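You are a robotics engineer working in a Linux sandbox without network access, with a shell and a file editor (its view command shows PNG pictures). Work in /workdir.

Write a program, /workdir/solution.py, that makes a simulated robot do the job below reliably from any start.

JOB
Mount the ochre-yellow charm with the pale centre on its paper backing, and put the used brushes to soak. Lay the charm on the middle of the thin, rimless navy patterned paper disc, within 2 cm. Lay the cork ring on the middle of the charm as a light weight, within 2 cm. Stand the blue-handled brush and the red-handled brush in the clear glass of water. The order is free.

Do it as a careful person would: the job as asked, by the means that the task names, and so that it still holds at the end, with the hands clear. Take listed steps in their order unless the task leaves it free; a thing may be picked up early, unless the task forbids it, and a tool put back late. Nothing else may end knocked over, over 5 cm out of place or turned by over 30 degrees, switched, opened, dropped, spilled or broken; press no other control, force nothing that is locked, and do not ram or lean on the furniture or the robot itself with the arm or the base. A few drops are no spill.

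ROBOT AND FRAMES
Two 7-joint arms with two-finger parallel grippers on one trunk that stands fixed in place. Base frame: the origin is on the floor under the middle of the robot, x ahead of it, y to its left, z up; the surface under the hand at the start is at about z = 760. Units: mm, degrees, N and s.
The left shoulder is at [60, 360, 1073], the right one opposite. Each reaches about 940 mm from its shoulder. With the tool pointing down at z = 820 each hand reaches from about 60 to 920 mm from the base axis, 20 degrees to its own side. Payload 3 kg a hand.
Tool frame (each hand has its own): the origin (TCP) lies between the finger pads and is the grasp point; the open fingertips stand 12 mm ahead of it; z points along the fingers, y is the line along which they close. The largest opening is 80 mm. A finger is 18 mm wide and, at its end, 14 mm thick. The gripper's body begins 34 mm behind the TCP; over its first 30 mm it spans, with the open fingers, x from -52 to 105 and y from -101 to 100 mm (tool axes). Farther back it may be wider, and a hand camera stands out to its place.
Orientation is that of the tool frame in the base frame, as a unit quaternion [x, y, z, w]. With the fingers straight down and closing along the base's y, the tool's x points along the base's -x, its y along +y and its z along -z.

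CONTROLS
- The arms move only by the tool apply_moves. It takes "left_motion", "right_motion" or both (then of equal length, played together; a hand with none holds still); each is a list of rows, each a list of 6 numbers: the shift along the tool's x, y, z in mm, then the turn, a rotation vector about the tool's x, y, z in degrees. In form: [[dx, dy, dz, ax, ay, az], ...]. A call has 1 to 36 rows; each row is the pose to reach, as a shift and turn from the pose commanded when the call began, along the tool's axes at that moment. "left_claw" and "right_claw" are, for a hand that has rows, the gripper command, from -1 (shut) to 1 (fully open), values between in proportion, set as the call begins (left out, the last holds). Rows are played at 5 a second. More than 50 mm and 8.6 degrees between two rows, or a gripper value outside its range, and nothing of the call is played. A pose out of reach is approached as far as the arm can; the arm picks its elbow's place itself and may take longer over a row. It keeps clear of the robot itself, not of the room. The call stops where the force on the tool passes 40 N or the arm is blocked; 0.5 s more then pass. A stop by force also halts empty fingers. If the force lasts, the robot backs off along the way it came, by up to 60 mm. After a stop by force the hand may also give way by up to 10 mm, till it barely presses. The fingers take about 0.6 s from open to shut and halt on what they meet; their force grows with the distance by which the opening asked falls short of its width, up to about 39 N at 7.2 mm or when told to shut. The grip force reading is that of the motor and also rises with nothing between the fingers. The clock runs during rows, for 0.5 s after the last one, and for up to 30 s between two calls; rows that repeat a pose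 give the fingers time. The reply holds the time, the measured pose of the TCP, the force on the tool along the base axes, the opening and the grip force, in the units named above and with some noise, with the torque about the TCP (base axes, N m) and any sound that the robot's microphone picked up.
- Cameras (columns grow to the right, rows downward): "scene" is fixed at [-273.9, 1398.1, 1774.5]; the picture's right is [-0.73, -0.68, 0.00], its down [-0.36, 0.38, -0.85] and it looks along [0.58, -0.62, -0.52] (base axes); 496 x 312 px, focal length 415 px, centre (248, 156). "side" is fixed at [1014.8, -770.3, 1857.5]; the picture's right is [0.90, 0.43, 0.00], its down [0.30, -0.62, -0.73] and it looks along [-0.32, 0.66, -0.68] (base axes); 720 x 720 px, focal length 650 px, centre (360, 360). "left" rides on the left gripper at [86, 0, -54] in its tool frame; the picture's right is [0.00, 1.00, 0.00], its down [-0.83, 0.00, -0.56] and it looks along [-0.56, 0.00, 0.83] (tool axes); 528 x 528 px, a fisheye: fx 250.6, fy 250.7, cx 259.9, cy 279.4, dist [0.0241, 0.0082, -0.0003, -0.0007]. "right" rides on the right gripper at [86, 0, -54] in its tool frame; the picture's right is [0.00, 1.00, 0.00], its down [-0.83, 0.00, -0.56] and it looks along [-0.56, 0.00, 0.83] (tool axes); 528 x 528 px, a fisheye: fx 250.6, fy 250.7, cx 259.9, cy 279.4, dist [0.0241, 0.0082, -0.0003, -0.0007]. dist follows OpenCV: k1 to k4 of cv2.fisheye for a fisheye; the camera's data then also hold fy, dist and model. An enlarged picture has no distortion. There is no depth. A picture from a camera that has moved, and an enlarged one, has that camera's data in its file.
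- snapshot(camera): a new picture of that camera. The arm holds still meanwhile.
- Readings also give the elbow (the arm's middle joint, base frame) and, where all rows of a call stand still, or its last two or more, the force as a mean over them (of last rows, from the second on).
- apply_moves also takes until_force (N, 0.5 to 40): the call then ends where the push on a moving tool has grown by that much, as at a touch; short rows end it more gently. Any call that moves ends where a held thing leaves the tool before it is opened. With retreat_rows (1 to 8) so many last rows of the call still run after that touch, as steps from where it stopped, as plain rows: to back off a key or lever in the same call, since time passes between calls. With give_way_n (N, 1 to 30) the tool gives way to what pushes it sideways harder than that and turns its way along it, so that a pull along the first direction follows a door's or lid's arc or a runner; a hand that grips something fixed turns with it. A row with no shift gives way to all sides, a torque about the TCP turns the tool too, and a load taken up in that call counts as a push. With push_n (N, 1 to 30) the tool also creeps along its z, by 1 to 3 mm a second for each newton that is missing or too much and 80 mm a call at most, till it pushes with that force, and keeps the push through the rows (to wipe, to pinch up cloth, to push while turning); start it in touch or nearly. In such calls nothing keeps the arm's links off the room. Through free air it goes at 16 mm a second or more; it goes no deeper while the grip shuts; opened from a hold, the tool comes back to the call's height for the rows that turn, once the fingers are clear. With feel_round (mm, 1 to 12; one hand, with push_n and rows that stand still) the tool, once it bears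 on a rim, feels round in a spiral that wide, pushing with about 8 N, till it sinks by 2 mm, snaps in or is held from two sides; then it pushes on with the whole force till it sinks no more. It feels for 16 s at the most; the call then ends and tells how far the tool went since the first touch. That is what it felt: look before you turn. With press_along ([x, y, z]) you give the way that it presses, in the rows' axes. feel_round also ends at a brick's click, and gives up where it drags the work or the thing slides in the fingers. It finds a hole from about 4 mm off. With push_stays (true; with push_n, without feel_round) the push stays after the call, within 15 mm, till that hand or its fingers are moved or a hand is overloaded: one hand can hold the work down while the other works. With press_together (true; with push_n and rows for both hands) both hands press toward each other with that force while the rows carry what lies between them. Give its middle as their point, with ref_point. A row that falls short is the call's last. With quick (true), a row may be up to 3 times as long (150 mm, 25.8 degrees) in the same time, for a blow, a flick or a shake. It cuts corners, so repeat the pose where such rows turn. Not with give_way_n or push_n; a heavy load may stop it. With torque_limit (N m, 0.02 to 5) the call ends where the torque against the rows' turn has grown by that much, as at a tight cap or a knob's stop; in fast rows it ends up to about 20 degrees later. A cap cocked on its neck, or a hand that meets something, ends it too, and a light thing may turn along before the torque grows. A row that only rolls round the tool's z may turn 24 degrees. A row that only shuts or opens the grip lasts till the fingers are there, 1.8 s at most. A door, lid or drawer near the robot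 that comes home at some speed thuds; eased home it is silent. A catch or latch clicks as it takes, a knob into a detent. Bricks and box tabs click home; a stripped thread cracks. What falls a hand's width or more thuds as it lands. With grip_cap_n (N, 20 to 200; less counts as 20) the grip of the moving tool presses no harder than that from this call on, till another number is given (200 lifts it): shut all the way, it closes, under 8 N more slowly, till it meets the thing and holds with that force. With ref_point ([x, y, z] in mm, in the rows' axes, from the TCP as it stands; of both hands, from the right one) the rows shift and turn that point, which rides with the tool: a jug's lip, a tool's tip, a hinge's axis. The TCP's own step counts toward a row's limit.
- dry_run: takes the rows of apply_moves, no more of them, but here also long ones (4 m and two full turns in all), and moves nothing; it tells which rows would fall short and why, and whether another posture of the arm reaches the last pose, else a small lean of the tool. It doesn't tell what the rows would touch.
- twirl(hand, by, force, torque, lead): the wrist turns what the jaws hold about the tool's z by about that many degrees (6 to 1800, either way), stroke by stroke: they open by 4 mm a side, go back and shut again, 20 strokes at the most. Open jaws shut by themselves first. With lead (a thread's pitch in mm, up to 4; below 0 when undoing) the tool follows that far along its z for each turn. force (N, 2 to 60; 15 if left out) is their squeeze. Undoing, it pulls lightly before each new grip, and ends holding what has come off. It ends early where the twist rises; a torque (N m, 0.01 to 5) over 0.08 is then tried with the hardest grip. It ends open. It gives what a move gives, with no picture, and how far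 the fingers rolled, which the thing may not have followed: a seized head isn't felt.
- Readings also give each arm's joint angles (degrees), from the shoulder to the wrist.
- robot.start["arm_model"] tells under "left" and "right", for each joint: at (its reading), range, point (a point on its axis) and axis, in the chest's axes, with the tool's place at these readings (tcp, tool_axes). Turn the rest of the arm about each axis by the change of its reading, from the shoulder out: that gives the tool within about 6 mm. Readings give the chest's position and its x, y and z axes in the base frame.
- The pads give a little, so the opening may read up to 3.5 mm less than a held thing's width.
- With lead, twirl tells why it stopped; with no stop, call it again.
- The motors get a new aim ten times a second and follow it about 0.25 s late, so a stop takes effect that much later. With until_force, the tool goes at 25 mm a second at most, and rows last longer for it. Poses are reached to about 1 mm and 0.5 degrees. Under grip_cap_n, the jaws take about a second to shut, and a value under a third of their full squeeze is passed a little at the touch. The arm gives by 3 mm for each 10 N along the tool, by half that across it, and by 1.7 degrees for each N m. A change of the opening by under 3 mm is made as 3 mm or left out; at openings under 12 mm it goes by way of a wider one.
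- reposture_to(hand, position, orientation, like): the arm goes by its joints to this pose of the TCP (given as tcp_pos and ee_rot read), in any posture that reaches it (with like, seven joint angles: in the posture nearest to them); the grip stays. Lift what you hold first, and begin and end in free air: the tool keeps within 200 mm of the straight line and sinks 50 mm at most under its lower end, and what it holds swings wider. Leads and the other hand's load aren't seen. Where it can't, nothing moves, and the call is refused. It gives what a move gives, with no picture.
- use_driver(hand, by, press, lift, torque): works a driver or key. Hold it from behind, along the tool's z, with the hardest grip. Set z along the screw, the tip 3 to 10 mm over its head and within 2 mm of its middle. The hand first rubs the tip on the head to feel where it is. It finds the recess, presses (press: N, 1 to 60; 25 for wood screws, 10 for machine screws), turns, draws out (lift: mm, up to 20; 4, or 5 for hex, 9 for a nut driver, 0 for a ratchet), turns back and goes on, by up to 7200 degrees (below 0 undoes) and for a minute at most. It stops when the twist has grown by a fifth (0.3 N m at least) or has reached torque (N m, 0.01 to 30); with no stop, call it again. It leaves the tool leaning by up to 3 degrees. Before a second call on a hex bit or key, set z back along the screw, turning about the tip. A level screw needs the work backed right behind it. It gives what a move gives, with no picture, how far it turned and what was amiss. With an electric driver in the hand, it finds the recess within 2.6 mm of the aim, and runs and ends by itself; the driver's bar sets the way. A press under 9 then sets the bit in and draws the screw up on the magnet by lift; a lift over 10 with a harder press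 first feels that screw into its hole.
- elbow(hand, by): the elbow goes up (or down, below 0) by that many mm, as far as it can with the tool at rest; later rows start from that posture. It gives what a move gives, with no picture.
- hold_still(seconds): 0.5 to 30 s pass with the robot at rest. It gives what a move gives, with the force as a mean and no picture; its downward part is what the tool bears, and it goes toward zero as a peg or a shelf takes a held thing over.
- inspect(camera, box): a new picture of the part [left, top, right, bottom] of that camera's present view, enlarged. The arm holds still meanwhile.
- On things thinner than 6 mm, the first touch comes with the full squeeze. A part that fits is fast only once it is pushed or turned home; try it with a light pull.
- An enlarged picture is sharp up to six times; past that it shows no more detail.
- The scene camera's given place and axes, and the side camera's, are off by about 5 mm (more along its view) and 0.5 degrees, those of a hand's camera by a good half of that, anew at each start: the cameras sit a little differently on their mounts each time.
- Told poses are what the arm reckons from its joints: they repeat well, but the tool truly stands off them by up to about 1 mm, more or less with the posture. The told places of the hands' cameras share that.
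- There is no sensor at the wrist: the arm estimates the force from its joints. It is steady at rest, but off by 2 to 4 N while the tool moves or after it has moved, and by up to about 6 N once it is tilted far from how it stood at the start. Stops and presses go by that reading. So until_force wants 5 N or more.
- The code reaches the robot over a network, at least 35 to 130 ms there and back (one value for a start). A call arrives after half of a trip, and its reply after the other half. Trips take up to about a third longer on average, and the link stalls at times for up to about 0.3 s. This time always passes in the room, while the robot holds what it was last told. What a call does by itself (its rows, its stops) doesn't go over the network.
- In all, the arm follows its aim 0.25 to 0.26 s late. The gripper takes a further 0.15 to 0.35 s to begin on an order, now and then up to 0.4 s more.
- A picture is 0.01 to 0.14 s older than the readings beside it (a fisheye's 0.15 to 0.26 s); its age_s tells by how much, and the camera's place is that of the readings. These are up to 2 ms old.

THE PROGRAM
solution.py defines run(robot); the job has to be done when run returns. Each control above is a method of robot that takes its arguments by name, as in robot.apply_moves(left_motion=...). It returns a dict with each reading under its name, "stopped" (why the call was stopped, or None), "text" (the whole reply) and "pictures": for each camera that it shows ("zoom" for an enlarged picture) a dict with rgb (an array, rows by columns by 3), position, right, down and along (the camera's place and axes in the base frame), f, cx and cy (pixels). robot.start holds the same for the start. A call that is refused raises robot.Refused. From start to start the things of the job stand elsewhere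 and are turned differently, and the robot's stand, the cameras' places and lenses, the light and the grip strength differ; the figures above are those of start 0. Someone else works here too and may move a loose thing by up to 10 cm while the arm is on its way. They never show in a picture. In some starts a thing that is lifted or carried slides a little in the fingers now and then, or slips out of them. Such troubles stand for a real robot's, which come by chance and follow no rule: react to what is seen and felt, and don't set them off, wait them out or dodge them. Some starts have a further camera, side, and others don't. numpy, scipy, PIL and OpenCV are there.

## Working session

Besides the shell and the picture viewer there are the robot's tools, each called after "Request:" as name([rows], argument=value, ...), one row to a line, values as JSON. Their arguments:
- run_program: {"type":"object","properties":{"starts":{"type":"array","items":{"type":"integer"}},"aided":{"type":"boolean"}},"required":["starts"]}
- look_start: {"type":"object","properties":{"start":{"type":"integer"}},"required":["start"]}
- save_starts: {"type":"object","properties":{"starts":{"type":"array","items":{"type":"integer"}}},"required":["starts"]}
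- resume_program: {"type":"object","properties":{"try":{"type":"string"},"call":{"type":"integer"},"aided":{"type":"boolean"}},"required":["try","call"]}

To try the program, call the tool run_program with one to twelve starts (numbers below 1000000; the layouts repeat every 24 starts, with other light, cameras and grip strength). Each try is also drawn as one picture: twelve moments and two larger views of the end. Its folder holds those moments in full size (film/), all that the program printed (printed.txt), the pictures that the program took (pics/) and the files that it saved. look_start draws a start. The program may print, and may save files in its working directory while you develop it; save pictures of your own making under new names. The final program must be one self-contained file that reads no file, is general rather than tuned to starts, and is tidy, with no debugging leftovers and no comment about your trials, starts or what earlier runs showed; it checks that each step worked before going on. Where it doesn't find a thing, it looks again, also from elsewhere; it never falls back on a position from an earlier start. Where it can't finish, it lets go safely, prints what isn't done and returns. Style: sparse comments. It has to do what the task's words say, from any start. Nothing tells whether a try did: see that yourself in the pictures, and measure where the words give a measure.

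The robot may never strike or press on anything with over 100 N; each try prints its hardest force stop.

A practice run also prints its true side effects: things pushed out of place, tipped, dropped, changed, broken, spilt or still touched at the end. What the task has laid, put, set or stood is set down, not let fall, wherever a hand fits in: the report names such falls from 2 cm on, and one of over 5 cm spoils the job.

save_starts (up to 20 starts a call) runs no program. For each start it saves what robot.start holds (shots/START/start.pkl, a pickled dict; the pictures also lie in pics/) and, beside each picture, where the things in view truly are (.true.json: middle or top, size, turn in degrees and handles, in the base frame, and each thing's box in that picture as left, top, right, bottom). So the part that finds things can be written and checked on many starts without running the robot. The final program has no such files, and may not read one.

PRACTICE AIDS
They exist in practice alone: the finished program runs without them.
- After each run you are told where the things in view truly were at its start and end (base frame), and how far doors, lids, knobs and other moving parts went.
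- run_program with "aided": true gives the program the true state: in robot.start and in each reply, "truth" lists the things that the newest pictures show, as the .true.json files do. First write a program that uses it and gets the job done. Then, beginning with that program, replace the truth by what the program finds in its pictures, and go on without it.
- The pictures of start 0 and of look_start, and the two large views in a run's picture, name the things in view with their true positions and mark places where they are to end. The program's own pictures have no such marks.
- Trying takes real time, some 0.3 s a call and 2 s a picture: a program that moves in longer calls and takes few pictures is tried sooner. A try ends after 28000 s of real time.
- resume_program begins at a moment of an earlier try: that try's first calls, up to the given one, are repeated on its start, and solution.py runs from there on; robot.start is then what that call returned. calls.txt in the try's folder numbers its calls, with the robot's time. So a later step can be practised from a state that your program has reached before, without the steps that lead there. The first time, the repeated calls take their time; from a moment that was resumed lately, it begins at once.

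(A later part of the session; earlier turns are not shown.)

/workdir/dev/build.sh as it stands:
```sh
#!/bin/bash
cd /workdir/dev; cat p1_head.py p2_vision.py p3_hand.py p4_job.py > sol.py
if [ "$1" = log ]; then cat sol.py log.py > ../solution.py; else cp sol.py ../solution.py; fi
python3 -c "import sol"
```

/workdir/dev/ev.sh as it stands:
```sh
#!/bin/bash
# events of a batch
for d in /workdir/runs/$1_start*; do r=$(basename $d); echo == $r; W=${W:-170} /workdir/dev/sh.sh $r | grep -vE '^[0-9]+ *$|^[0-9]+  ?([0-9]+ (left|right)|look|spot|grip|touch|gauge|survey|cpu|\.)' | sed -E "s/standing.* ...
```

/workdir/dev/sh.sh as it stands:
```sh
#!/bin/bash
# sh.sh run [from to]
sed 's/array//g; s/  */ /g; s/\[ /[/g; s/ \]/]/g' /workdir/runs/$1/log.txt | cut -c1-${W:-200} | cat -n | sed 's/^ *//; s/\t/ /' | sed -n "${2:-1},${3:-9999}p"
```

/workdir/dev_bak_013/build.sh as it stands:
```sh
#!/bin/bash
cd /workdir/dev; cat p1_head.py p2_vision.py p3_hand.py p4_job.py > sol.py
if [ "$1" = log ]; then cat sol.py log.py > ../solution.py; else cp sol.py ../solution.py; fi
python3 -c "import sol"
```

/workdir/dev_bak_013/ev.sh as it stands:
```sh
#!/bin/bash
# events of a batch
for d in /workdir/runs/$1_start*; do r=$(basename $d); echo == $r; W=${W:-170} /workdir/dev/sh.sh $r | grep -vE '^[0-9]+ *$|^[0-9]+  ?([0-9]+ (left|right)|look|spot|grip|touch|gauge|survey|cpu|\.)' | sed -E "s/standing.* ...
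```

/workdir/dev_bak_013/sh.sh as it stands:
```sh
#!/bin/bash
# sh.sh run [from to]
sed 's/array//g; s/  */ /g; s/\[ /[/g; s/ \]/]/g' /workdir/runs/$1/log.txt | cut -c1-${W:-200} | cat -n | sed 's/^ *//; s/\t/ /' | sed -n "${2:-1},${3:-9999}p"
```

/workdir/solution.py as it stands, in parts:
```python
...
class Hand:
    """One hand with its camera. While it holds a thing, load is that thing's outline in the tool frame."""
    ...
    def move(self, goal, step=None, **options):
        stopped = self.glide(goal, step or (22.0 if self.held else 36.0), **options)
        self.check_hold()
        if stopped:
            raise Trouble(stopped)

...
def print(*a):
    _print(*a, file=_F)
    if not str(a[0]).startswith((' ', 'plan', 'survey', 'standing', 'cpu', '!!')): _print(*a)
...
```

Request:
run_program(starts=[42,44,45,46,47,48,49,50,51], aided=true)

```text
start 42: the program ran to its end; ended at 422 s after 196 calls; force stops 0; side effects: none; picture: runs/017_start42/film.png
truly, at the start (base frame, mm): ochre-inked charm middle [589.0, 166.0, 764.0], turned -103.0 degrees; navy backing disc middle [580.0, 57.0, 761.0], turned -21.0 degrees; cork ring middle [452.0, 164.0, 766.0], turned -179.0 degrees; flat glue brush middle [648.0, -65.0, 764.0], turned -94.0 degrees; water glass top [325.0, -98.0, 766.0], turned -109.0 degrees; charm stand middle [947.0, 892.0, 849.0], turned 91.0 degrees; paint brush middle [502.0, -164.0, 764.0], turned 108.0 degrees; felt-faced presser middle [680.0, -185.0, 792.0], turned -90.0 degrees; heat tool switch middle [630.0, -405.0, 814.0], slid to 0.0 (shut 0.0, open 10.0); lid middle [725.0, -105.0, 830.0], turned -90.0 degrees; craft heat tool middle [630.0, -381.0, 786.0], turned -90.0 degrees; rose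 pendant middle [719.0, -270.0, 761.0], turned -82.0 degrees; decoupage glue jar middle [725.0, -105.0, 796.0], turned -90.0 degrees; bluebell pendant middle [732.0, -325.0, 761.0], turned -82.0 degrees; ink-stained scrap paper middle [653.0, 115.0, 760.0], its own corners [[580.0, 198.0, 760.0], [579.0, 32.0, 763.0], [725.0, 32.0, 760.0], [726.0, 197.0, 763.0]], 100% lying open; finished flower charm middle [693.0, 271.0, 764.0], turned -62.0 degrees
truly, at the end (base frame, mm): ochre-inked charm middle [590.0, 56.0, 764.0], turned -104.0 degrees; navy backing disc middle [580.0, 57.0, 760.0], turned -20.0 degrees; cork ring middle [583.0, 60.0, 775.0], turned -180.0 degrees; flat glue brush middle [302.0, -108.0, 841.0], turned 29.0 degrees; water glass top [325.0, -98.0, 766.0], turned -109.0 degrees; charm stand middle [947.0, 892.0, 849.0], turned 91.0 degrees; paint brush middle [306.0, -116.0, 843.0], turned 29.0 degrees; punch lever middle [673.0, 535.0, 870.0], turned to -18.0 degrees (shut -18.0, open 8.0); punch ram middle [680.0, 535.0, 834.0], slid to -17.6 (shut -18.0, open 8.0); heat tool switch middle [630.0, -405.0, 814.0], slid to 0.0 (shut 0.0, open 10.0); purple patterned card middle [595.0, 645.0, 760.0], turned -87.0 degrees; punch drawer middle [632.0, 535.0, 770.0], slid to 0.0 (shut 0.0, open 135.0); craft heat tool middle [630.0, -381.0, 786.0], turned -90.0 degrees; circle punch middle [660.0, 535.0, 810.0], turned -90.0 degrees; plywood round middle [610.0, 740.0, 761.0], turned -50.0 degrees; brown patterned card middle [695.0, 645.0, 760.0], turned -94.0 degrees
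truly, parts that move: heat tool switch slides from 0 (shut) to 10 (open) mm: 0 at the start, 0 to 0 on the way, 0 at the end; punch lever turns from -18 (shut) to 8 (open) degrees: -18 at the start, -18 to -18 on the way, -18 at the end; punch ram slides from -18 (shut) to 8 (open) mm: -17.6 at the start, -17.6 to -17.6 on the way, -17.6 at the end; punch drawer slides from 0 (shut) to 135 (open) mm: 0 at the start, 0 to 0 on the way, 0 at the end; rounds drawer slides from 0 (shut) to 88 (open) mm: 0 at the start, 0 to 0 on the way, 0 at the end; domes drawer slides from 0 (shut) to 88 (open) mm: 0 at the start, 0 to 0 on the way, 0 at the end; buttons drawer slides from 0 (shut) to 88 (open) mm: 0 at the start, 0 to 0 on the way, 0 at the end; keys drawer slides from 0 (shut) to 88 (open) mm: 0 at the start, 0 to 0 on the way, 0 at the end
All done.

start 44: the program ran to its end; ended at 403 s after 187 calls; force stops 0; side effects: none; picture: runs/017_start44/film.png
truly, at the start (base frame, mm): ochre-inked charm middle [757.0, 128.0, 764.0], turned 26.0 degrees; navy backing disc middle [868.0, 188.0, 761.0], turned 70.0 degrees; cork ring middle [552.0, 515.0, 766.0], turned -30.0 degrees; flat glue brush middle [679.0, -80.0, 764.0], turned 82.0 degrees; water glass top [573.0, -320.0, 766.0], turned -171.0 degrees; charm stand middle [1132.0, 835.0, 849.0], turned -178.0 degrees; paint brush middle [542.0, -15.0, 764.0], turned -154.0 degrees; rinsing glass middle [573.0, -320.0, 803.0], turned -171.0 degrees; felt-faced presser middle [830.0, -185.0, 792.0], turned -90.0 degrees; heat tool switch middle [780.0, -405.0, 814.0], slid to 0.0 (shut 0.0, open 10.0); craft heat tool middle [780.0, -381.0, 786.0], turned -90.0 degrees; lid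 middle [875.0, -105.0, 830.0], turned -90.0 degrees; rose pendant middle [869.0, -270.0, 761.0], turned -82.0 degrees; decoupage glue jar middle [875.0, -105.0, 796.0], turned -90.0 degrees; bluebell pendant middle [882.0, -325.0, 761.0], turned -82.0 degrees
truly, at the end (base frame, mm): ochre-inked charm middle [860.0, 190.0, 765.0], turned 86.0 degrees; navy backing disc middle [868.0, 189.0, 760.0], turned 67.0 degrees; cork ring middle [870.0, 188.0, 775.0], turned -163.0 degrees; flat glue brush middle [573.0, -295.0, 841.0], turned -89.0 degrees; water glass top [573.0, -320.0, 766.0], turned -171.0 degrees; charm stand middle [1132.0, 835.0, 849.0], turned -178.0 degrees; paint brush middle [583.0, -295.0, 844.0], turned -89.0 degrees; rinsing glass middle [573.0, -320.0, 803.0], turned -171.0 degrees
truly, parts that move: heat tool switch slides from 0 (shut) to 10 (open) mm: 0 at the start, 0 to 0 on the way, 0 at the end; punch lever turns from -18 (shut) to 8 (open) degrees: -18 at the start, -18 to -18 on the way, -18 at the end; punch ram slides from -18 (shut) to 8 (open) mm: -17.6 at the start, -17.6 to -17.6 on the way, -17.6 at the end; punch drawer slides from 0 (shut) to 135 (open) mm: 0 at the start, 0 to 0 on the way, 0 at the end; tags drawer slides from 0 (shut) to 88 (open) mm: 0 at the start, 0 to 0 on the way, 0 at the end
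All done.

start 45: the program ran to its end; ended at 396 s after 186 calls; force stops 0; side effects: none; picture: runs/017_start45/film.png
truly, at the start (base frame, mm): ochre-inked charm middle [769.0, -43.0, 764.0], turned -40.0 degrees; navy backing disc middle [682.0, 19.0, 761.0], turned 136.0 degrees; cork ring middle [606.0, 395.0, 766.0], turned -166.0 degrees; flat glue brush middle [662.0, -181.0, 764.0], turned -7.0 degrees; water glass top [429.0, -386.0, 766.0], turned -151.0 degrees; charm stand middle [1082.0, 785.0, 849.0], turned 109.0 degrees; paint brush middle [485.0, -104.0, 764.0], turned -162.0 degrees; punch lever middle [773.0, 435.0, 870.0], turned to -18.0 degrees (shut -18.0, open 8.0); finished flower charm middle [793.0, 171.0, 764.0], turned -62.0 degrees; punch ram middle [780.0, 435.0, 834.0], slid to -17.6 (shut -18.0, open 8.0); lid middle [825.0, -205.0, 830.0], turned -90.0 degrees; punch drawer middle [732.0, 435.0, 770.0], slid to 0.0 (shut 0.0, open 135.0); felt-faced presser middle [780.0, -285.0, 792.0], turned -90.0 degrees; circle punch middle [760.0, 435.0, 810.0], turned -90.0 degrees; ink-stained scrap paper middle [753.0, 15.0, 760.0], its own corners [[680.0, 98.0, 760.0], [679.0, -68.0, 763.0], [825.0, -69.0, 760.0], [826.0, 97.0, 763.0]], 100% lying open; decoupage glue jar middle [825.0, -205.0, 796.0], turned -90.0 degrees
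truly, at the end (base frame, mm): ochre-inked charm middle [687.0, 26.0, 764.0], turned -41.0 degrees; navy backing disc middle [681.0, 19.0, 760.0], turned 136.0 degrees; cork ring middle [681.0, 19.0, 775.0], turned -166.0 degrees; flat glue brush middle [405.0, -377.0, 841.0], turned -17.0 degrees; water glass top [429.0, -386.0, 766.0], turned -151.0 degrees; charm stand middle [1082.0, 785.0, 849.0], turned 109.0 degrees; paint brush middle [403.0, -386.0, 843.0], turned -18.0 degrees; rinsing glass middle [429.0, -386.0, 803.0], turned -151.0 degrees; heat tool switch middle [730.0, -505.0, 814.0], slid to 0.0 (shut 0.0, open 10.0); purple patterned card middle [695.0, 545.0, 760.0], turned -87.0 degrees; punch lever middle [773.0, 435.0, 870.0], turned to -18.0 degrees (shut -18.0, open 8.0); craft heat tool middle [730.0, -481.0, 786.0], turned -90.0 degrees
truly, parts that move: punch lever turns from -18 (shut) to 8 (open) degrees: -18 at the start, -18 to -18 on the way, -18 at the end; punch ram slides from -18 (shut) to 8 (open) mm: -17.6 at the start, -17.6 to -17.6 on the way, -17.6 at the end; punch drawer slides from 0 (shut) to 135 (open) mm: 0 at the start, 0 to 0 on the way, 0 at the end; heat tool switch slides from 0 (shut) to 10 (open) mm: 0 at the start, 0 to 0 on the way, 0 at the end; buttons drawer slides from 0 (shut) to 88 (open) mm: 0 at the start, 0 to 0 on the way, 0 at the end
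All done.

start 46: the program ran to its end; ended at 495 s after 238 calls; force stops 0; side effects: none; picture: runs/017_start46/film.png
truly, at the start (base frame, mm): ochre-inked charm middle [877.0, -43.0, 764.0], turned -53.0 degrees; navy backing disc middle [840.0, 11.0, 761.0], turned 22.0 degrees; cork ring middle [619.0, 345.0, 766.0], turned 78.0 degrees; flat glue brush middle [793.0, -117.0, 764.0], turned -97.0 degrees; water glass top [716.0, -378.0, 766.0], turned 160.0 degrees; charm stand middle [1186.0, 840.0, 849.0], turned -180.0 degrees; paint brush middle [610.0, -179.0, 764.0], turned 88.0 degrees; rinsing glass middle [716.0, -378.0, 803.0], turned 160.0 degrees; heat tool switch middle [880.0, -505.0, 814.0], slid to 0.0 (shut 0.0, open 10.0); felt-faced presser middle [930.0, -285.0, 792.0], turned -90.0 degrees; punch lever middle [923.0, 435.0, 870.0], turned to -18.0 degrees (shut -18.0, open 8.0); craft heat tool middle [880.0, -481.0, 786.0], turned -90.0 degrees
truly, at the end (base frame, mm): ochre-inked charm middle [848.0, 15.0, 764.0], turned -63.0 degrees; navy backing disc middle [838.0, 11.0, 760.0], turned 22.0 degrees; cork ring middle [840.0, 12.0, 775.0], turned -34.0 degrees; flat glue brush middle [716.0, -353.0, 841.0], turned -88.0 degrees; water glass top [716.0, -378.0, 766.0], turned 160.0 degrees; charm stand middle [1186.0, 840.0, 849.0], turned -180.0 degrees; paint brush middle [724.0, -353.0, 844.0], turned -89.0 degrees
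truly, parts that move: heat tool switch slides from 0 (shut) to 10 (open) mm: 0 at the start, 0 to 0 on the way, 0 at the end; punch lever turns from -18 (shut) to 8 (open) degrees: -18 at the start, -18 to -18 on the way, -18 at the end; punch ram slides from -18 (shut) to 8 (open) mm: -17.6 at the start, -17.6 to -17.6 on the way, -17.6 at the end; punch drawer slides from 0 (shut) to 135 (open) mm: 0 at the start, 0 to 0 on the way, 0 at the end
lay: the ring slipped out of the fingers
soak: the right arm fell short of a pose
All done.

start 47: the program ran to its end; ended at 405 s after 187 calls; force stops 0; side effects: none; picture: runs/017_start47/film.png
truly, at the start (base frame, mm): ochre-inked charm middle [726.0, 63.0, 764.0], turned -6.0 degrees; navy backing disc middle [685.0, -58.0, 761.0], turned -142.0 degrees; cork ring middle [323.0, 230.0, 766.0], turned 43.0 degrees; flat glue brush middle [601.0, -214.0, 764.0], turned 71.0 degrees; water glass top [401.0, -314.0, 766.0], turned 166.0 degrees; charm stand middle [995.0, 832.0, 849.0], turned 4.0 degrees; paint brush middle [467.0, 10.0, 764.0], turned -101.0 degrees; rinsing glass middle [401.0, -314.0, 803.0], turned 166.0 degrees; finished flower charm middle [693.0, 171.0, 764.0], turned -62.0 degrees; punch lever middle [673.0, 435.0, 870.0], turned to -18.0 degrees (shut -18.0, open 8.0); ink-stained scrap paper middle [653.0, 15.0, 760.0], its own corners [[580.0, 98.0, 760.0], [579.0, -68.0, 763.0], [725.0, -68.0, 760.0], [726.0, 98.0, 763.0]], 100% lying open; felt-faced presser middle [680.0, -285.0, 792.0], turned -90.0 degrees; heat tool switch middle [630.0, -505.0, 814.0], slid to 0.0 (shut 0.0, open 10.0); punch ram middle [680.0, 435.0, 834.0], slid to -17.6 (shut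 -18.0, open 8.0); lid middle [725.0, -205.0, 830.0], turned -90.0 degrees; craft heat tool middle [630.0, -481.0, 786.0], turned -90.0 degrees
truly, at the end (base frame, mm): ochre-inked charm middle [686.0, -50.0, 764.0], turned -5.0 degrees; navy backing disc middle [685.0, -58.0, 760.0], turned -142.0 degrees; cork ring middle [684.0, -57.0, 775.0], turned 44.0 degrees; flat glue brush middle [377.0, -308.0, 841.0], turned -15.0 degrees; water glass top [401.0, -314.0, 766.0], turned 166.0 degrees; charm stand middle [995.0, 832.0, 849.0], turned 4.0 degrees; paint brush middle [379.0, -299.0, 843.0], turned -15.0 degrees; heat tool switch middle [630.0, -505.0, 814.0], slid to 0.0 (shut 0.0, open 10.0); punch lever middle [673.0, 435.0, 870.0], turned to -18.0 degrees (shut -18.0, open 8.0); purple patterned card middle [595.0, 545.0, 760.0], turned -87.0 degrees; rinsing glass middle [401.0, -314.0, 803.0], turned 166.0 degrees; craft heat tool middle [630.0, -481.0, 786.0], turned -90.0 degrees; plywood round middle [610.0, 640.0, 761.0], turned -50.0 degrees; punch ram middle [680.0, 435.0, 834.0], slid to -17.6 (shut -18.0, open 8.0); kraft price tag middle [552.0, 760.0, 760.0], turned -90.0 degrees; punch drawer middle [632.0, 435.0, 770.0], slid to 0.0 (shut 0.0, open 135.0)
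truly, parts that move: punch lever turns from -18 (shut) to 8 (open) degrees: -18 at the start, -18 to -18 on the way, -18 at the end; heat tool switch slides from 0 (shut) to 10 (open) mm: 0 at the start, 0 to 0 on the way, 0 at the end; punch ram slides from -18 (shut) to 8 (open) mm: -17.6 at the start, -17.6 to -17.6 on the way, -17.6 at the end; punch drawer slides from 0 (shut) to 135 (open) mm: 0 at the start, 0 to 0 on the way, 0 at the end; domes drawer slides from 0 (shut) to 88 (open) mm: 0 at the start, 0 to 0 on the way, 0 at the end; keys drawer slides from 0 (shut) to 88 (open) mm: 0 at the start, 0 to 0 on the way, 0 at the end; rounds drawer slides from 0 (shut) to 88 (open) mm: 0 at the start, 0 to 0 on the way, 0 at the end; buttons drawer slides from 0 (shut) to 88 (open) mm: 0 at the start, 0 to 0 on the way, 0 at the end
All done.

start 48: the program ran to its end; ended at 372 s after 178 calls; force stops 0; side effects: none; picture: runs/017_start48/film.png
truly, at the start (base frame, mm): ochre-inked charm middle [721.0, 152.0, 764.0], turned -21.0 degrees; navy backing disc middle [713.0, 236.0, 761.0], turned -52.0 degrees; cork ring middle [512.0, 173.0, 766.0], turned -122.0 degrees; flat glue brush middle [605.0, 109.0, 764.0], turned 97.0 degrees; water glass top [566.0, -188.0, 766.0], turned 89.0 degrees; charm stand middle [995.0, 960.0, 849.0], turned 75.0 degrees; paint brush middle [391.0, -143.0, 764.0], turned -124.0 degrees; rinsing glass middle [566.0, -188.0, 803.0], turned 89.0 degrees; heat tool switch middle [680.0, -355.0, 814.0], slid to 0.0 (shut 0.0, open 10.0); craft heat tool middle [680.0, -331.0, 786.0], turned -90.0 degrees; felt-faced presser middle [730.0, -135.0, 792.0], turned -90.0 degrees; finished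 flower charm middle [743.0, 321.0, 764.0], turned -62.0 degrees; lid middle [775.0, -55.0, 830.0], turned -90.0 degrees; ink-stained scrap paper middle [703.0, 165.0, 760.0], its own corners [[630.0, 248.0, 760.0], [629.0, 82.0, 763.0], [775.0, 82.0, 760.0], [776.0, 247.0, 763.0]], 100% lying open; rose pendant middle [769.0, -220.0, 761.0], turned -82.0 degrees; bluebell pendant middle [782.0, -275.0, 761.0], turned -82.0 degrees
truly, at the end (base frame, mm): ochre-inked charm middle [718.0, 244.0, 764.0], turned -21.0 degrees; navy backing disc middle [714.0, 236.0, 761.0], turned -52.0 degrees; cork ring middle [715.0, 236.0, 775.0], turned -121.0 degrees; flat glue brush middle [559.0, -212.0, 841.0], turned 76.0 degrees; water glass top [566.0, -188.0, 766.0], turned 89.0 degrees; charm stand middle [995.0, 960.0, 849.0], turned 75.0 degrees; paint brush middle [567.0, -162.0, 843.0], turned -74.0 degrees; punch lever middle [723.0, 585.0, 870.0], turned to -18.0 degrees (shut -18.0, open 8.0); punch ram middle [730.0, 585.0, 834.0], slid to -17.6 (shut -18.0, open 8.0); punch drawer middle [682.0, 585.0, 770.0], slid to 0.0 (shut 0.0, open 135.0); purple patterned card middle [645.0, 695.0, 760.0], turned -87.0 degrees; heat tool switch middle [680.0, -355.0, 814.0], slid to 0.0 (shut 0.0, open 10.0); circle punch middle [710.0, 585.0, 810.0], turned -90.0 degrees
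truly, parts that move: heat tool switch slides from 0 (shut) to 10 (open) mm: 0 at the start, 0 to 0 on the way, 0 at the end; punch lever turns from -18 (shut) to 8 (open) degrees: -18 at the start, -18 to -18 on the way, -18 at the end; punch ram slides from -18 (shut) to 8 (open) mm: -17.6 at the start, -17.6 to -17.6 on the way, -17.6 at the end; punch drawer slides from 0 (shut) to 135 (open) mm: 0 at the start, 0 to 0 on the way, 0 at the end; rounds drawer slides from 0 (shut) to 88 (open) mm: 0 at the start, 0 to 0 on the way, 0 at the end; buttons drawer slides from 0 (shut) to 88 (open) mm: 0 at the start, 0 to 0 on the way, 0 at the end; spare drawer slides from 0 (shut) to 88 (open) mm: 0 at the start, 0 to 0 on the way, 0 at the end; curing lamp button slides from 0 (shut) to 3 (open) mm: -0 at the start, -0 to -0 on the way, -0 at the end
All done.

start 49: the program ran to its end; ended at 474 s after 229 calls; force stops 0; side effects: none; picture: runs/017_start49/film.png
truly, at the start (base frame, mm): ochre-inked charm middle [821.0, 101.0, 765.0], turned 142.0 degrees; navy backing disc middle [803.0, 48.0, 761.0], turned 84.0 degrees; cork ring middle [520.0, 329.0, 766.0], turned 19.0 degrees; flat glue brush middle [700.0, -23.0, 764.0], turned -89.0 degrees; water glass top [500.0, -217.0, 766.0], turned -76.0 degrees; charm stand middle [1164.0, 929.0, 849.0], turned 97.0 degrees; paint brush middle [440.0, 74.0, 764.0], turned 97.0 degrees; rinsing glass middle [500.0, -217.0, 803.0], turned -76.0 degrees; heat tool switch middle [780.0, -405.0, 814.0], slid to 0.0 (shut 0.0, open 10.0); felt-faced presser middle [830.0, -185.0, 792.0], turned -90.0 degrees; craft heat tool middle [780.0, -381.0, 786.0], turned -90.0 degrees;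 lid middle [875.0, -105.0, 830.0], turned -90.0 degrees; rose pendant middle [869.0, -270.0, 761.0], turned -82.0 degrees; decoupage glue jar middle [875.0, -105.0, 796.0], turned -90.0 degrees; bluebell pendant middle [882.0, -325.0, 761.0], turned -82.0 degrees
truly, at the end (base frame, mm): ochre-inked charm middle [796.0, 43.0, 764.0], turned 122.0 degrees; navy backing disc middle [804.0, 49.0, 761.0], turned 84.0 degrees; cork ring middle [802.0, 46.0, 775.0], turned -114.0 degrees; flat glue brush middle [483.0, -198.0, 841.0], turned -45.0 degrees; water glass top [500.0, -217.0, 766.0], turned -76.0 degrees; charm stand middle [1164.0, 929.0, 849.0], turned 97.0 degrees; paint brush middle [523.0, -229.0, 842.0], turned 169.0 degrees
truly, parts that move: heat tool switch slides from 0 (shut) to 10 (open) mm: 0 at the start, 0 to 0 on the way, 0 at the end; punch lever turns from -18 (shut) to 8 (open) degrees: -18 at the start, -18 to -18 on the way, -18 at the end; punch ram slides from -18 (shut) to 8 (open) mm: -17.6 at the start, -17.6 to -17.6 on the way, -17.6 at the end; punch drawer slides from 0 (shut) to 135 (open) mm: 0 at the start, 0 to 0 on the way, 0 at the end; curing lamp button slides from 0 (shut) to 3 (open) mm: -0 at the start, -0 to -0 on the way, -0 at the end
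lay: the ring slipped out of the fingers
soak: the blue brush slipped out of the fingers
All done.

start 50: the program ran to its end; ended at 490 s after 224 calls; force stops 0; side effects: none; picture: runs/017_start50/film.png
truly, at the start (base frame, mm): ochre-inked charm middle [763.0, 179.0, 764.0], turned 150.0 degrees; navy backing disc middle [726.0, 87.0, 761.0], turned 6.0 degrees; cork ring middle [530.0, 472.0, 766.0], turned 2.0 degrees; flat glue brush middle [660.0, -163.0, 764.0], turned -108.0 degrees; water glass top [545.0, -122.0, 766.0], turned -97.0 degrees; charm stand middle [1006.0, 963.0, 849.0], turned 4.0 degrees; paint brush middle [392.0, 60.0, 764.0], turned 168.0 degrees; rinsing glass middle [545.0, -122.0, 803.0], turned -97.0 degrees; punch lever middle [723.0, 535.0, 870.0], turned to -18.0 degrees (shut -18.0, open 8.0); lid middle [775.0, -105.0, 830.0], turned -90.0 degrees; punch ram middle [730.0, 535.0, 834.0], slid to -17.6 (shut -18.0, open 8.0); felt-faced presser middle [730.0, -185.0, 792.0], turned -90.0 degrees; finished flower charm middle [743.0, 271.0, 764.0], turned -62.0 degrees; punch drawer middle [682.0, 535.0, 770.0], slid to 0.0 (shut 0.0, open 135.0); decoupage glue jar middle [775.0, -105.0, 796.0], turned -90.0 degrees; circle punch middle [710.0, 535.0, 810.0], turned -90.0 degrees
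truly, at the end (base frame, mm): ochre-inked charm middle [724.0, 78.0, 765.0], turned 151.0 degrees; navy backing disc middle [726.0, 87.0, 760.0], turned 6.0 degrees; cork ring middle [729.0, 87.0, 775.0], turned 19.0 degrees; flat glue brush middle [534.0, -100.0, 841.0], turned -60.0 degrees; water glass top [545.0, -122.0, 766.0], turned -97.0 degrees; charm stand middle [1006.0, 963.0, 849.0], turned 4.0 degrees; paint brush middle [564.0, -140.0, 842.0], turned 153.0 degrees; punch lever middle [723.0, 535.0, 870.0], turned to -18.0 degrees (shut -18.0, open 8.0); purple patterned card middle [645.0, 645.0, 760.0], turned -87.0 degrees; punch ram middle [730.0, 535.0, 834.0], slid to -17.6 (shut -18.0, open 8.0); heat tool switch middle [680.0, -405.0, 814.0], slid to 0.0 (shut 0.0, open 10.0); punch drawer middle [682.0, 535.0, 770.0], slid to 0.0 (shut 0.0, open 135.0); craft heat tool middle [680.0, -381.0, 786.0], turned -90.0 degrees; circle punch middle [710.0, 535.0, 810.0], turned -90.0 degrees; plywood round middle [660.0, 740.0, 761.0], turned -50.0 degrees
truly, parts that move: punch lever turns from -18 (shut) to 8 (open) degrees: -18 at the start, -18 to -18 on the way, -18 at the end; punch ram slides from -18 (shut) to 8 (open) mm: -17.6 at the start, -17.6 to -17.6 on the way, -17.6 at the end; punch drawer slides from 0 (shut) to 135 (open) mm: 0 at the start, 0 to 0 on the way, 0 at the end; heat tool switch slides from 0 (shut) to 10 (open) mm: 0 at the start, 0 to 0 on the way, 0 at the end; rounds drawer slides from 0 (shut) to 88 (open) mm: 0 at the start, 0 to 0 on the way, 0 at the end; buttons drawer slides from 0 (shut) to 88 (open) mm: 0 at the start, 0 to 0 on the way, 0 at the end; spare drawer slides from 0 (shut) to 88 (open) mm: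 0 at the start, 0 to 0 on the way, 0 at the end
All done.

start 51: the program ran to its end; ended at 459 s after 215 calls; force stops 0; side effects: none; picture: runs/017_start51/film.png
truly, at the start (base frame, mm): ochre-inked charm middle [823.0, 66.0, 764.0], turned 27.0 degrees; navy backing disc middle [761.0, 4.0, 761.0], turned -89.0 degrees; cork ring middle [533.0, 256.0, 766.0], turned -114.0 degrees; flat glue brush middle [672.0, -293.0, 764.0], turned 37.0 degrees; water glass top [598.0, -132.0, 766.0], turned 73.0 degrees; charm stand middle [1027.0, 824.0, 849.0], turned -175.0 degrees; paint brush middle [583.0, -27.0, 764.0], turned 8.0 degrees; rinsing glass middle [598.0, -132.0, 803.0], turned 73.0 degrees; lid middle [825.0, -205.0, 830.0], turned -90.0 degrees; felt-faced presser middle [780.0, -285.0, 792.0], turned -90.0 degrees; decoupage glue jar middle [825.0, -205.0, 796.0], turned -90.0 degrees; punch lever middle [773.0, 435.0, 870.0], turned to -18.0 degrees (shut -18.0, open 8.0); finished flower charm middle [793.0, 171.0, 764.0], turned -62.0 degrees; heat tool switch middle [730.0, -505.0, 814.0], slid to 0.0 (shut 0.0, open 10.0); rose pendant middle [819.0, -369.0, 761.0], turned -82.0 degrees; punch ram middle [780.0, 435.0, 834.0], slid to -17.6 (shut -18.0, open 8.0)
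truly, at the end (base frame, mm): ochre-inked charm middle [759.0, 11.0, 764.0], turned 8.0 degrees; navy backing disc middle [760.0, 4.0, 761.0], turned -89.0 degrees; cork ring middle [759.0, 2.0, 775.0], turned 166.0 degrees; flat glue brush middle [597.0, -107.0, 841.0], turned -92.0 degrees; water glass top [598.0, -132.0, 766.0], turned 73.0 degrees; charm stand middle [1027.0, 824.0, 849.0], turned -175.0 degrees; paint brush middle [591.0, -157.0, 842.0], turned 59.0 degrees; heat tool switch middle [730.0, -505.0, 814.0], slid to 0.0 (shut 0.0, open 10.0); purple patterned card middle [695.0, 545.0, 760.0], turned -87.0 degrees; punch lever middle [773.0, 435.0, 870.0], turned to -18.0 degrees (shut -18.0, open 8.0); craft heat tool middle [730.0, -480.0, 786.0], turned -90.0 degrees
truly, parts that move: punch lever turns from -18 (shut) to 8 (open) degrees: -18 at the start, -18 to -18 on the way, -18 at the end; heat tool switch slides from 0 (shut) to 10 (open) mm: 0 at the start, 0 to 0 on the way, 0 at the end; punch ram slides from -18 (shut) to 8 (open) mm: -17.6 at the start, -17.6 to -17.6 on the way, -17.6 at the end; punch drawer slides from 0 (shut) to 135 (open) mm: 0 at the start, 0 to 0 on the way, 0 at the end; keys drawer slides from 0 (shut) to 88 (open) mm: 0 at the start, 0 to 0 on the way, 0 at the end; buttons drawer slides from 0 (shut) to 88 (open) mm: 0 at the start, 0 to 0 on the way, 0 at the end
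All done.
```

```bash
cd /workdir/dev; ./ev.sh 017 | cut -c1-200 | head -60; ./sh.sh 017_start46 | grep -n "fell short" ; ./sh.sh 017_start46 | cut -c1-200 | grep -B28 -A30 "fell short"
```

```text
== 017_start42
29 plan left [580. 170.5 773.9 -30. 15.] [580.8 58.3 775.9 -30. 15.]
56 plan left [452.2 165.8 773.9 -30. 15.] [582.5 60.1 784.4 -30. 15.]
67 plan right [374.9 139.2 772.5 80. 0.] [582.5 60.1 783. 80. 0.]
97 plan right [651.1 -21.2 774.2 86.3 20.] [300. -111.7 885.5 210. -48.]
133 standing blue
135 plan right [511.9 -192.9 774.4 -72.1 30.] [310.4 -122.9 886.7 210. -38.]
170 standing both
180 All done.
== 017_start44
29 plan left [760.6 119.4 773.5 -80. -15.] [867.7 188. 775.5 -20. -15.]
59 plan left [552.9 514.6 773.5 -50. 15.] [868.8 188.7 784. -180. 15.]
93 plan right [674.6 -110.3 773.7 -98.6 20.] [572.8 -290.7 885. 90. -48.]
127 standing blue
128 plan right [569.8 -1.7 774. 26. 30.] [587.9 -294. 886.2 90. -38.]
162 standing both
172 All done.
== 017_start45
28 plan right [763.1 -49.3 772.9 70. 0.] [681.9 19.2 774.9 70. 0.]
60 plan left [606.1 394.9 774.8 -130. 33.] [680.6 19.2 785.3 -130. 33.]
93 plan right [632.4 -177.3 774.6 173. 20.] [401.4 -378.2 885.9 165. -48.]
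126 standing blue
127 plan right [515.1 -94.2 774.6 18. 20.] [401.9 -393.4 885.9 165. -48.]
162 standing both
171 All done.
== 017_start46
28 plan right [868.8 -48.5 774.1 190. 33.] [839.9 10.7 776.1 190. 33.]
57 plan left [620. 344.5 774.1 -100. 25.] [838.9 10.6 784.6 -190. 25.]
71 !! 86 ['stopped in row 14 (left hand): the held thing left the tool
73 lay: the ring slipped out of the fingers
78 plan left [687.9 211.2 774.1 -120. 25.] [838.9 10.6 784.6 -190. 25.]
89 plan left [609.2 212.5 774.1 -110. 25.] [838.9 10.6 784.6 -190. 25.]
120 plan right [794.1 -100.8 773.9 93.3 20.] [714.7 -349.2 885.2 90. -48.]
134 soak: the right arm fell short of a pose
145 plan right [700.2 -70.4 774.1 89.9 30.] [714.7 -348. 886.4 90. -38.]
178 standing blue
179 plan right [608.2 -197.7 774.1 -92.1 30.] [730.6 -351.3 886.4 90. -38.]
213 standing both
222 All done.
== 017_start47
29 plan left [724.1 53.8 773.2 -80. 0.] [684.8 -58.8 775.2 -80. 0.]
62 plan right [322.7 228.9 773.2 60. 0.] [684.6 -59.9 783.7 60. 0.]
92 plan right [583.9 -265.6 775.1 -118.9 30.] [370.9 -306.5 887.3 165. -38.]
127 standing blue
128 plan right [472.5 39.3 774.8 79.5 20.] [381.4 -292.9 886.1 165. -48.]
161 standing both
170 All done.
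== 017_start48
29 plan left [719.6 142.6 773. -90. 0.] [713.9 235.2 775. -90. 0.]
56 plan left [512.7 172.7 774.4 -40. 15.] [715.1 234.8 784.9 -40. 15.]
87 plan left [609. 78.6 774.9 -83.3 30.] [558.7 -217.2 887.2 -105. -38.]
123 standing blue
124 plan right [409. -116.6 774.9 56.1 30.] [574.3 -158. 887.2 105. -38.]
158 standing both
168 All done.
== 017_start49
29 plan left [827.3 108.7 774.4 -150. 15.] [802.6 48.7 776.4 -170. 15.]
57 plan left [519.4 328.6 774.4 -40. 15.] [802.6 46.6 784.9 -170. 15.]
73 !! 87 ['stopped in row 8 (left hand): the held thing left the tool
75 lay: the ring slipped out of the fingers
134:134 soak: the right arm fell short of a pose
106  spot disc None true [838.0, 10.0, 760.0] yaw 22.0 tilt 0
107  121 left [839.9 11.2 829.6 -180. 25.] err [0.3 0.7 0.1 -0.1 0.2] w 58.2 [11 72 29 51 -52 44 -132] 
108  122 left [839.9 11.2 790.6 -180. 25.] err [-0.5 -0.7 -0.2 -0.1 0.2] w 58.2 [12 77 27 46 -52 42 -132] 
109  123 left [839.9 11.2 772.6 -180. 25.] err [0.3 -1. 12.8 -0.1 -0.3] w 58.2 [13 78 28 45 -51 43 -133] STOP
110  touch ring 0.8
111  grip 74 74.3
112  126 left [839.9 11.5 825.6 -180.1 24.8] err [-0.2 -0.3 -0.4 0.1 -0.1] w 74.3 [11 72 28 50 -50 44 -133] 
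113  127 left [745.3 31. 880. -180. 20.] err [0.2 -0.3 -0.3 0.1 0.4] w 74.3 [2 48 31 87 -50 39 -123] 
114  look 25 
115  spot disc None true [838.0, 11.0, 760.0] yaw 22.0 tilt 0
116  spot charm None true [848.0, 15.0, 764.0] yaw -63.0 tilt 0
117  spot ring (([840.2, 11.4]), 0, np.float64(8.0), 0.85) true [840.0, 12.0, 775.0] yaw -34.0 tilt 0
118  130 left [745.5 30.5 910. -179.9 20.4] err [-0.1 -0.4 0.4 0. 0.] w 74.3 [1 46 32 87 -48 42 -125] 
119  132 left [400. 560. 1080. 20. 20.] err [2.1 1.7 -0.3 -0.3 0.2] w 74.3 [-31 -14 2 130 -3 84 -9] 
120 plan right [794.1 -100.8 773.9 93.3 20.] [714.7 -349.2 885.2 90. -48.]
121  135 right [794.1 -100.8 910. 93.3 20.] err [-0.5 -0.6 0.3 -0.3 -0.2] w 26.5 [18 66 16 38 -33 86 -62] 
122  136 right [794.1 -100.8 873.9 93.3 20.] err [0.7 -0.4 0.1 0.3 0.] w 26.5 [18 68 15 39 -33 82 -62] 
123  look 26 
124  spot blue brush (([792.3, -117.]), -97, 0.0, 0.99) true [793.0, -117.0, 764.0] yaw -97.0 tilt 0
125  139 right [794.4 -99.1 873.9 93.3 20.] err [0. 0.1 -0.1 0.3 0.] w 26.5 [18 69 15 39 -33 83 -62] 
126  140 right [794.4 -99.1 813.9 93.3 20.] err [0.3 0.4 0.2 -0.2 0.2] w 26.5 [20 77 14 32 -33 81 -61] 
127  look 27 
128  spot blue brush (([792.1, -116.4]), -97, 0.0, 0.99) true [793.0, -117.0, 764.0] yaw -97.0 tilt 0
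129  143 right [794.4 -99.1 779.9 93.3 20.] err [-1. -0.3 -0.2 -0.2 0.1] w 26.5 [21 83 12 26 -31 80 -62] 
130  144 right [794.4 -99.1 761.9 93.3 20.] err [-1.2 -1. 11.5 -0.1 -0.4] w 26.5 [27 84 -11 24 -7 79 -66] STOP
131  touch None -0.5
132  145 right [794.4 -99.1 774. 93.3 20.] err [-1.5 -0.5 -0.1 0.4 0.1] w 26.5 [29 82 -17 30 -2 76 -68] 
133  grip 0 6.2
134 soak: the right arm fell short of a pose
135  150 right [793.1 -98.8 830. 93.7 20.2] err [0.4 -0.3 -0.2 0. -0.1] w 6.2 [31 72 -19 40 -1 76 -69] 
136  151 right [700. -80. 834.5 90. 20.1] err [0.1 0.6 0.9 -0. -0.] w 6.2 [43 51 -21 80 -2 61 -61] 
137  152 right [700. -80. 780.5 90. 20.1] err [-0.1 0.1 0.2 -0. -0.] w 6.2 [42 56 -20 78 -1 57 -60] 
138  153 right [700. -80. 762.5 90. 20.1] err [0.1 -0.5 11.6 -0. -0.] w 6.2 [42 57 -20 78 -1 57 -60] STOP
139  touch blue brush -0.4
140  grip 22 22.3
141  156 right [700.2 -80.5 814. 90. 20.1] err [-0.3 0.7 -0.2 0. 0.] w 22.3 [42 53 -20 79 -2 60 -60] 
142  157 right [640.1 -41.1 960. 90. 20.] err [-0.5 -0.7 0.2 -0.1 0.1] w 22.3 [51 34 -22 88 -5 70 -56] 
143  look 28 
144  spot blue brush (([700.1, -100.4]), -90, 0.0, 0.99) true [701.0, -99.0, 764.0] yaw -90.0 tilt 0
145 plan right [700.2 -70.4 774.1 89.9 30.] [714.7 -348. 886.4 90. -38.]
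146  161 right [700.2 -70.4 874.1 89.9 30.] err [-1.2 0.2 -0.8 -0.3 -0.1] w 26.2 [46 53 -22 71 -8 74 -57] 
147  look 29 
148  spot blue brush (([700.1, -98.9]), -90, 0.0, 0.99) true [701.0, -99.0, 764.0] yaw -90.0 tilt 0
149  164 right [700.2 -68.9 814.1 89.9 30.] err [-0.2 -0.5 0.7 0.3 -0.1] w 26.2 [44 58 -21 70 -8 70 -56] 
150  look 30 
151  spot blue brush (([700.4, -98.9]), -90, 0.0, 1.0) true [701.0, -99.0, 764.0] yaw -90.0 tilt 0
152  167 right [700.2 -68.9 780.1 89.9 30.] err [0.4 -0.2 -0. -0.3 -0.2] w 26.2 [44 62 -20 68 -8 68 -54] 
153  168 right [700.2 -68.9 762.1 89.9 30.] err [0.2 -0.7 12.3 -0.2 -0.] w 26.2 [44 63 -21 68 -7 68 -54] STOP
154  touch None 0.3
155  169 right [700.2 -68.9 775. 89.9 30.] err [0.1 0.6 -0.5 0.3 -0.] w 26.2 [44 63 -21 67 -7 68 -55] 
156  grip 0 5.5
157  172 right [700.2 -68.9 809.4 89.9 30.] err [-0.5 0.2 -0.8 -0.2 -0.2] w 5.5 [45 59 -21 70 -8 69 -55] 
158  look 31 blue brush true [700.0, -99.0, 797.0] yaw -91.0 tilt 0
159  gauge 0.1 [98.7 0. 70.] 30.0 err [-0.5 -0.2 0.2] 0.2
160  175 right [699.7 -68.7 815. 89.7 29.8] err [0.2 -0.2 0.1 0. 0.] w 5.5 [45 58 -21 70 -8 70 -55] 
161  177 right [774.7 -352.1 1003.2 90. -12.] err [1. 0.6 -0.3 0.3 0.1] w 5.5 [6 35 -11 80 20 68 -101] 
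162  look 32 blue brush true [776.0, -367.0, 974.0] yaw -90.0 tilt 41
163  spot glass (([714.3, -377.4]), 0, 0.0, 0.79) true [716.0, -378.0, 803.0] yaw 160.0 tilt 0
164  180 right [714.7 -352.1 988.2 90. -38.] err [-0.2 -0.2 0. 0. -0.2] w 5.5 [-6 27 -4 96 42 70 -119] 
```

```bash
cd /workdir/runs/017_start46; ls; sed -n 140,153p calls.txt | cut -c1-900
```

```text
calls.txt
film
film.png
log.txt
looks.pkl
mounts.pkl
pics
printed.txt
solution.py
140 295.1 s apply_moves
141 296.2 s hold_still
142 296.4 s snapshot
143 299.0 s apply_moves
144 301.9 s apply_moves
145 306.4 s apply_moves
146 308.2 s apply_moves
147 309.3 s hold_still
148 310.3 s apply_moves
149 312.5 s hold_still
150 315.2 s apply_moves
151 318.2 s apply_moves
152 321.8 s apply_moves
153 324.7 s apply_moves
```

```bash
cd /workdir/dev; ./build.sh; cat >> ../solution.py <<'E'


def run(robot):
    hand = Hand(robot, "right")
    print(hand.pose, hand.joints)
    real = robot.apply_moves
    class P:
        start = robot.start; Refused = robot.Refused
        def apply_moves(s, **k):
            print(np.round(k['right_motion'], 1).tolist())
            r = real(**k); print(r['stopped']); print('\n'.join(l for l in r['text'].split('\n') if not l.startswith(('left', 'chest')))); return r
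    hand.robot = P()
    try:
        hand.move(np.array([794.4, -99.1, 808.4, 93.3, 20.]), 10)
    except Trouble as t:
        print(t)
    print(hand.pose)
E
```

```text
(no output)
```

Request:
resume_program(try="017_start46", call=147, aided=true)

```text
start 46: the program ran to its end; ended at 312 s after 1 calls; force stops 0; side effects: glue brush is still touched; picture: runs/018_start46/film.png
truly, at the start (base frame, mm): ochre-inked charm middle [877.0, -43.0, 764.0], turned -53.0 degrees; navy backing disc middle [840.0, 11.0, 761.0], turned 22.0 degrees; cork ring middle [619.0, 345.0, 766.0], turned 78.0 degrees; flat glue brush middle [793.0, -117.0, 764.0], turned -97.0 degrees; water glass top [716.0, -378.0, 766.0], turned 160.0 degrees; charm stand middle [1186.0, 840.0, 849.0], turned -180.0 degrees; paint brush middle [610.0, -179.0, 764.0], turned 88.0 degrees; rinsing glass middle [716.0, -378.0, 803.0], turned 160.0 degrees; heat tool switch middle [880.0, -505.0, 814.0], slid to 0.0 (shut 0.0, open 10.0); felt-faced presser middle [930.0, -285.0, 792.0], turned -90.0 degrees; punch lever middle [923.0, 435.0, 870.0], turned to -18.0 degrees (shut -18.0, open 8.0); craft heat tool middle [880.0, -481.0, 786.0], turned -90.0 degrees
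truly, at the end (base frame, mm): ochre-inked charm middle [848.0, 15.0, 764.0], turned -63.0 degrees; navy backing disc middle [838.0, 11.0, 760.0], turned 22.0 degrees; cork ring middle [840.0, 12.0, 775.0], turned -34.0 degrees; flat glue brush middle [797.0, -117.0, 799.0], turned -87.0 degrees; water glass top [716.0, -378.0, 766.0], turned 160.0 degrees; charm stand middle [1186.0, 840.0, 849.0], turned -180.0 degrees; paint brush middle [610.0, -179.0, 764.0], turned 88.0 degrees; ink-stained scrap paper middle [901.0, 15.0, 760.0], its own corners [[828.0, 98.0, 760.0], [829.0, -68.0, 763.0], [975.0, -68.0, 760.0], [974.0, 98.0, 763.0]], 100% lying open; decoupage glue jar middle [975.0, -205.0, 796.0], turned -90.0 degrees; lid middle [975.0, -205.0, 830.0], turned -90.0 degrees; felt-faced presser middle [930.0, -285.0, 792.0], turned -90.0 degrees; rinsing glass middle [716.0, -378.0, 803.0], turned 160.0 degrees; finished flower charm middle [943.0, 171.0, 764.0], turned -62.0 degrees; rose pendant middle [969.0, -370.0, 761.0], turned -82.0 degrees; red backing disc middle [1088.0, 40.0, 764.0], turned -70.0 degrees; green backing disc middle [1124.0, -12.0, 764.0], turned -70.0 degrees
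truly, parts that move: heat tool switch slides from 0 (shut) to 10 (open) mm: 0 at the start, 0 to 0 on the way, 0 at the end; punch lever turns from -18 (shut) to 8 (open) degrees: -18 at the start, -18 to -18 on the way, -18 at the end; punch ram slides from -18 (shut) to 8 (open) mm: -17.6 at the start, -17.6 to -17.6 on the way, -17.6 at the end; punch drawer slides from 0 (shut) to 135 (open) mm: 0 at the start, 0 to 0 on the way, 0 at the end
[793.2        -99.4        773.9         93.70642767  20.05836064] [ 29.1  81.8 -16.7  29.8  -2.2  76.4 -67.5]
[[0.6, -0.1, -1.8, -0.0, -0.0, 0.0], [2.3, -0.2, -6.4, -0.0, -0.0, 0.1], [4.6, -0.5, -12.8, -0.1, -0.0, 0.1], [7.0, -0.7, -19.7, -0.1, -0.0, 0.2], [9.3, -1.0, -26.0, -0.1, -0.0, 0.3], [11.0, -1.2, -30.7, -0.1, -0.1, 0.4], [11.6, -1.2, -32.5, -0.1, -0.1, 0.4], [11.6, -1.2, -32.5, -0.1, -0.1, 0.4]]
None
t: 311.7
right_tcp_pos: [795.0, -98.0, 808.6]
right_ee_rot: [0.715, -0.676, 0.127, 0.121]
right_ft_force: [-0.4, 0.7, -0.7]
right_torque: [0.11, -0.29, 0.05]
right_grip_width: 6.2
right_grasp_force: 30.3
right_joint angles: [30.0, 77.9, -18.2, 32.3, -1.0, 78.1, -68.1]
right_elbow: [355.0, -218.9, 1062.9]
right joints allow a turn about the tool's z of: [190.0, -140.0]
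[795.         -98.         808.6         93.19844811  20.21585474]
```

```bash
cd /workdir/dev; ./build.sh; cat >> ../solution.py <<'E'


def run(robot):
    print('\n'.join(l for l in robot.start['text'].split('\n') if not l.startswith(('left', 'chest'))))
E
```

```text
(no output)
```

Request:
resume_program(try="017_start46", call=148, aided=true)

```text
start 46: the program ran to its end; ended at 310 s after 0 calls; force stops 0; side effects: glue brush is still touched; picture: runs/019_start46/film.png
truly, at the start (base frame, mm): ochre-inked charm middle [877.0, -43.0, 764.0], turned -53.0 degrees; navy backing disc middle [840.0, 11.0, 761.0], turned 22.0 degrees; cork ring middle [619.0, 345.0, 766.0], turned 78.0 degrees; flat glue brush middle [793.0, -117.0, 764.0], turned -97.0 degrees; water glass top [716.0, -378.0, 766.0], turned 160.0 degrees; charm stand middle [1186.0, 840.0, 849.0], turned -180.0 degrees; paint brush middle [610.0, -179.0, 764.0], turned 88.0 degrees; rinsing glass middle [716.0, -378.0, 803.0], turned 160.0 degrees; heat tool switch middle [880.0, -505.0, 814.0], slid to 0.0 (shut 0.0, open 10.0); felt-faced presser middle [930.0, -285.0, 792.0], turned -90.0 degrees; punch lever middle [923.0, 435.0, 870.0], turned to -18.0 degrees (shut -18.0, open 8.0); craft heat tool middle [880.0, -481.0, 786.0], turned -90.0 degrees
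truly, at the end (base frame, mm): ochre-inked charm middle [848.0, 15.0, 764.0], turned -63.0 degrees; cork ring middle [840.0, 12.0, 775.0], turned -34.0 degrees; flat glue brush middle [795.0, -117.0, 768.0], turned -86.0 degrees; water glass top [716.0, -378.0, 766.0], turned 160.0 degrees; charm stand middle [1186.0, 840.0, 849.0], turned -180.0 degrees; paint brush middle [610.0, -179.0, 764.0], turned 88.0 degrees; ink-stained scrap paper middle [901.0, 15.0, 760.0], its own corners [[828.0, 98.0, 760.0], [829.0, -68.0, 763.0], [975.0, -68.0, 760.0], [974.0, 98.0, 763.0]], 100% lying open; decoupage glue jar middle [975.0, -205.0, 796.0], turned -90.0 degrees; lid middle [975.0, -205.0, 830.0], turned -90.0 degrees; felt-faced presser middle [930.0, -285.0, 792.0], turned -90.0 degrees; rinsing glass middle [716.0, -378.0, 803.0], turned 160.0 degrees; finished flower charm middle [943.0, 171.0, 764.0], turned -62.0 degrees; rose pendant middle [969.0, -370.0, 761.0], turned -82.0 degrees; red backing disc middle [1088.0, 40.0, 764.0], turned -70.0 degrees; green backing disc middle [1124.0, -12.0, 764.0], turned -70.0 degrees; wooden work tray middle [1107.0, 60.0, 767.0], turned -89.0 degrees
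truly, parts that move: heat tool switch slides from 0 (shut) to 10 (open) mm: 0 at the start, 0 to 0 on the way, 0 at the end; punch lever turns from -18 (shut) to 8 (open) degrees: -18 at the start, -18 to -18 on the way, -18 at the end
t: 310.3
right_tcp_pos: [792.9, -98.9, 777.9]
right_ee_rot: [0.718, -0.673, 0.127, 0.121]
right_ft_force: [-1.1, -0.4, 1.2]
right_torque: [0.33, -0.27, 0.04]
right_grip_width: 6.2
right_grasp_force: 29.7
right_joint angles: [28.7, 82.8, -16.5, 27.4, -2.3, 78.0, -67.6]
right_elbow: [355.0, -224.8, 1034.0]
right hand out of reach, approached as far as the arm can: row 2 (row 2: the arm is stretched; short by 3.0 mm and 0.0 degrees)
right joints allow a turn about the tool's z of: [190.0, -140.0]
```

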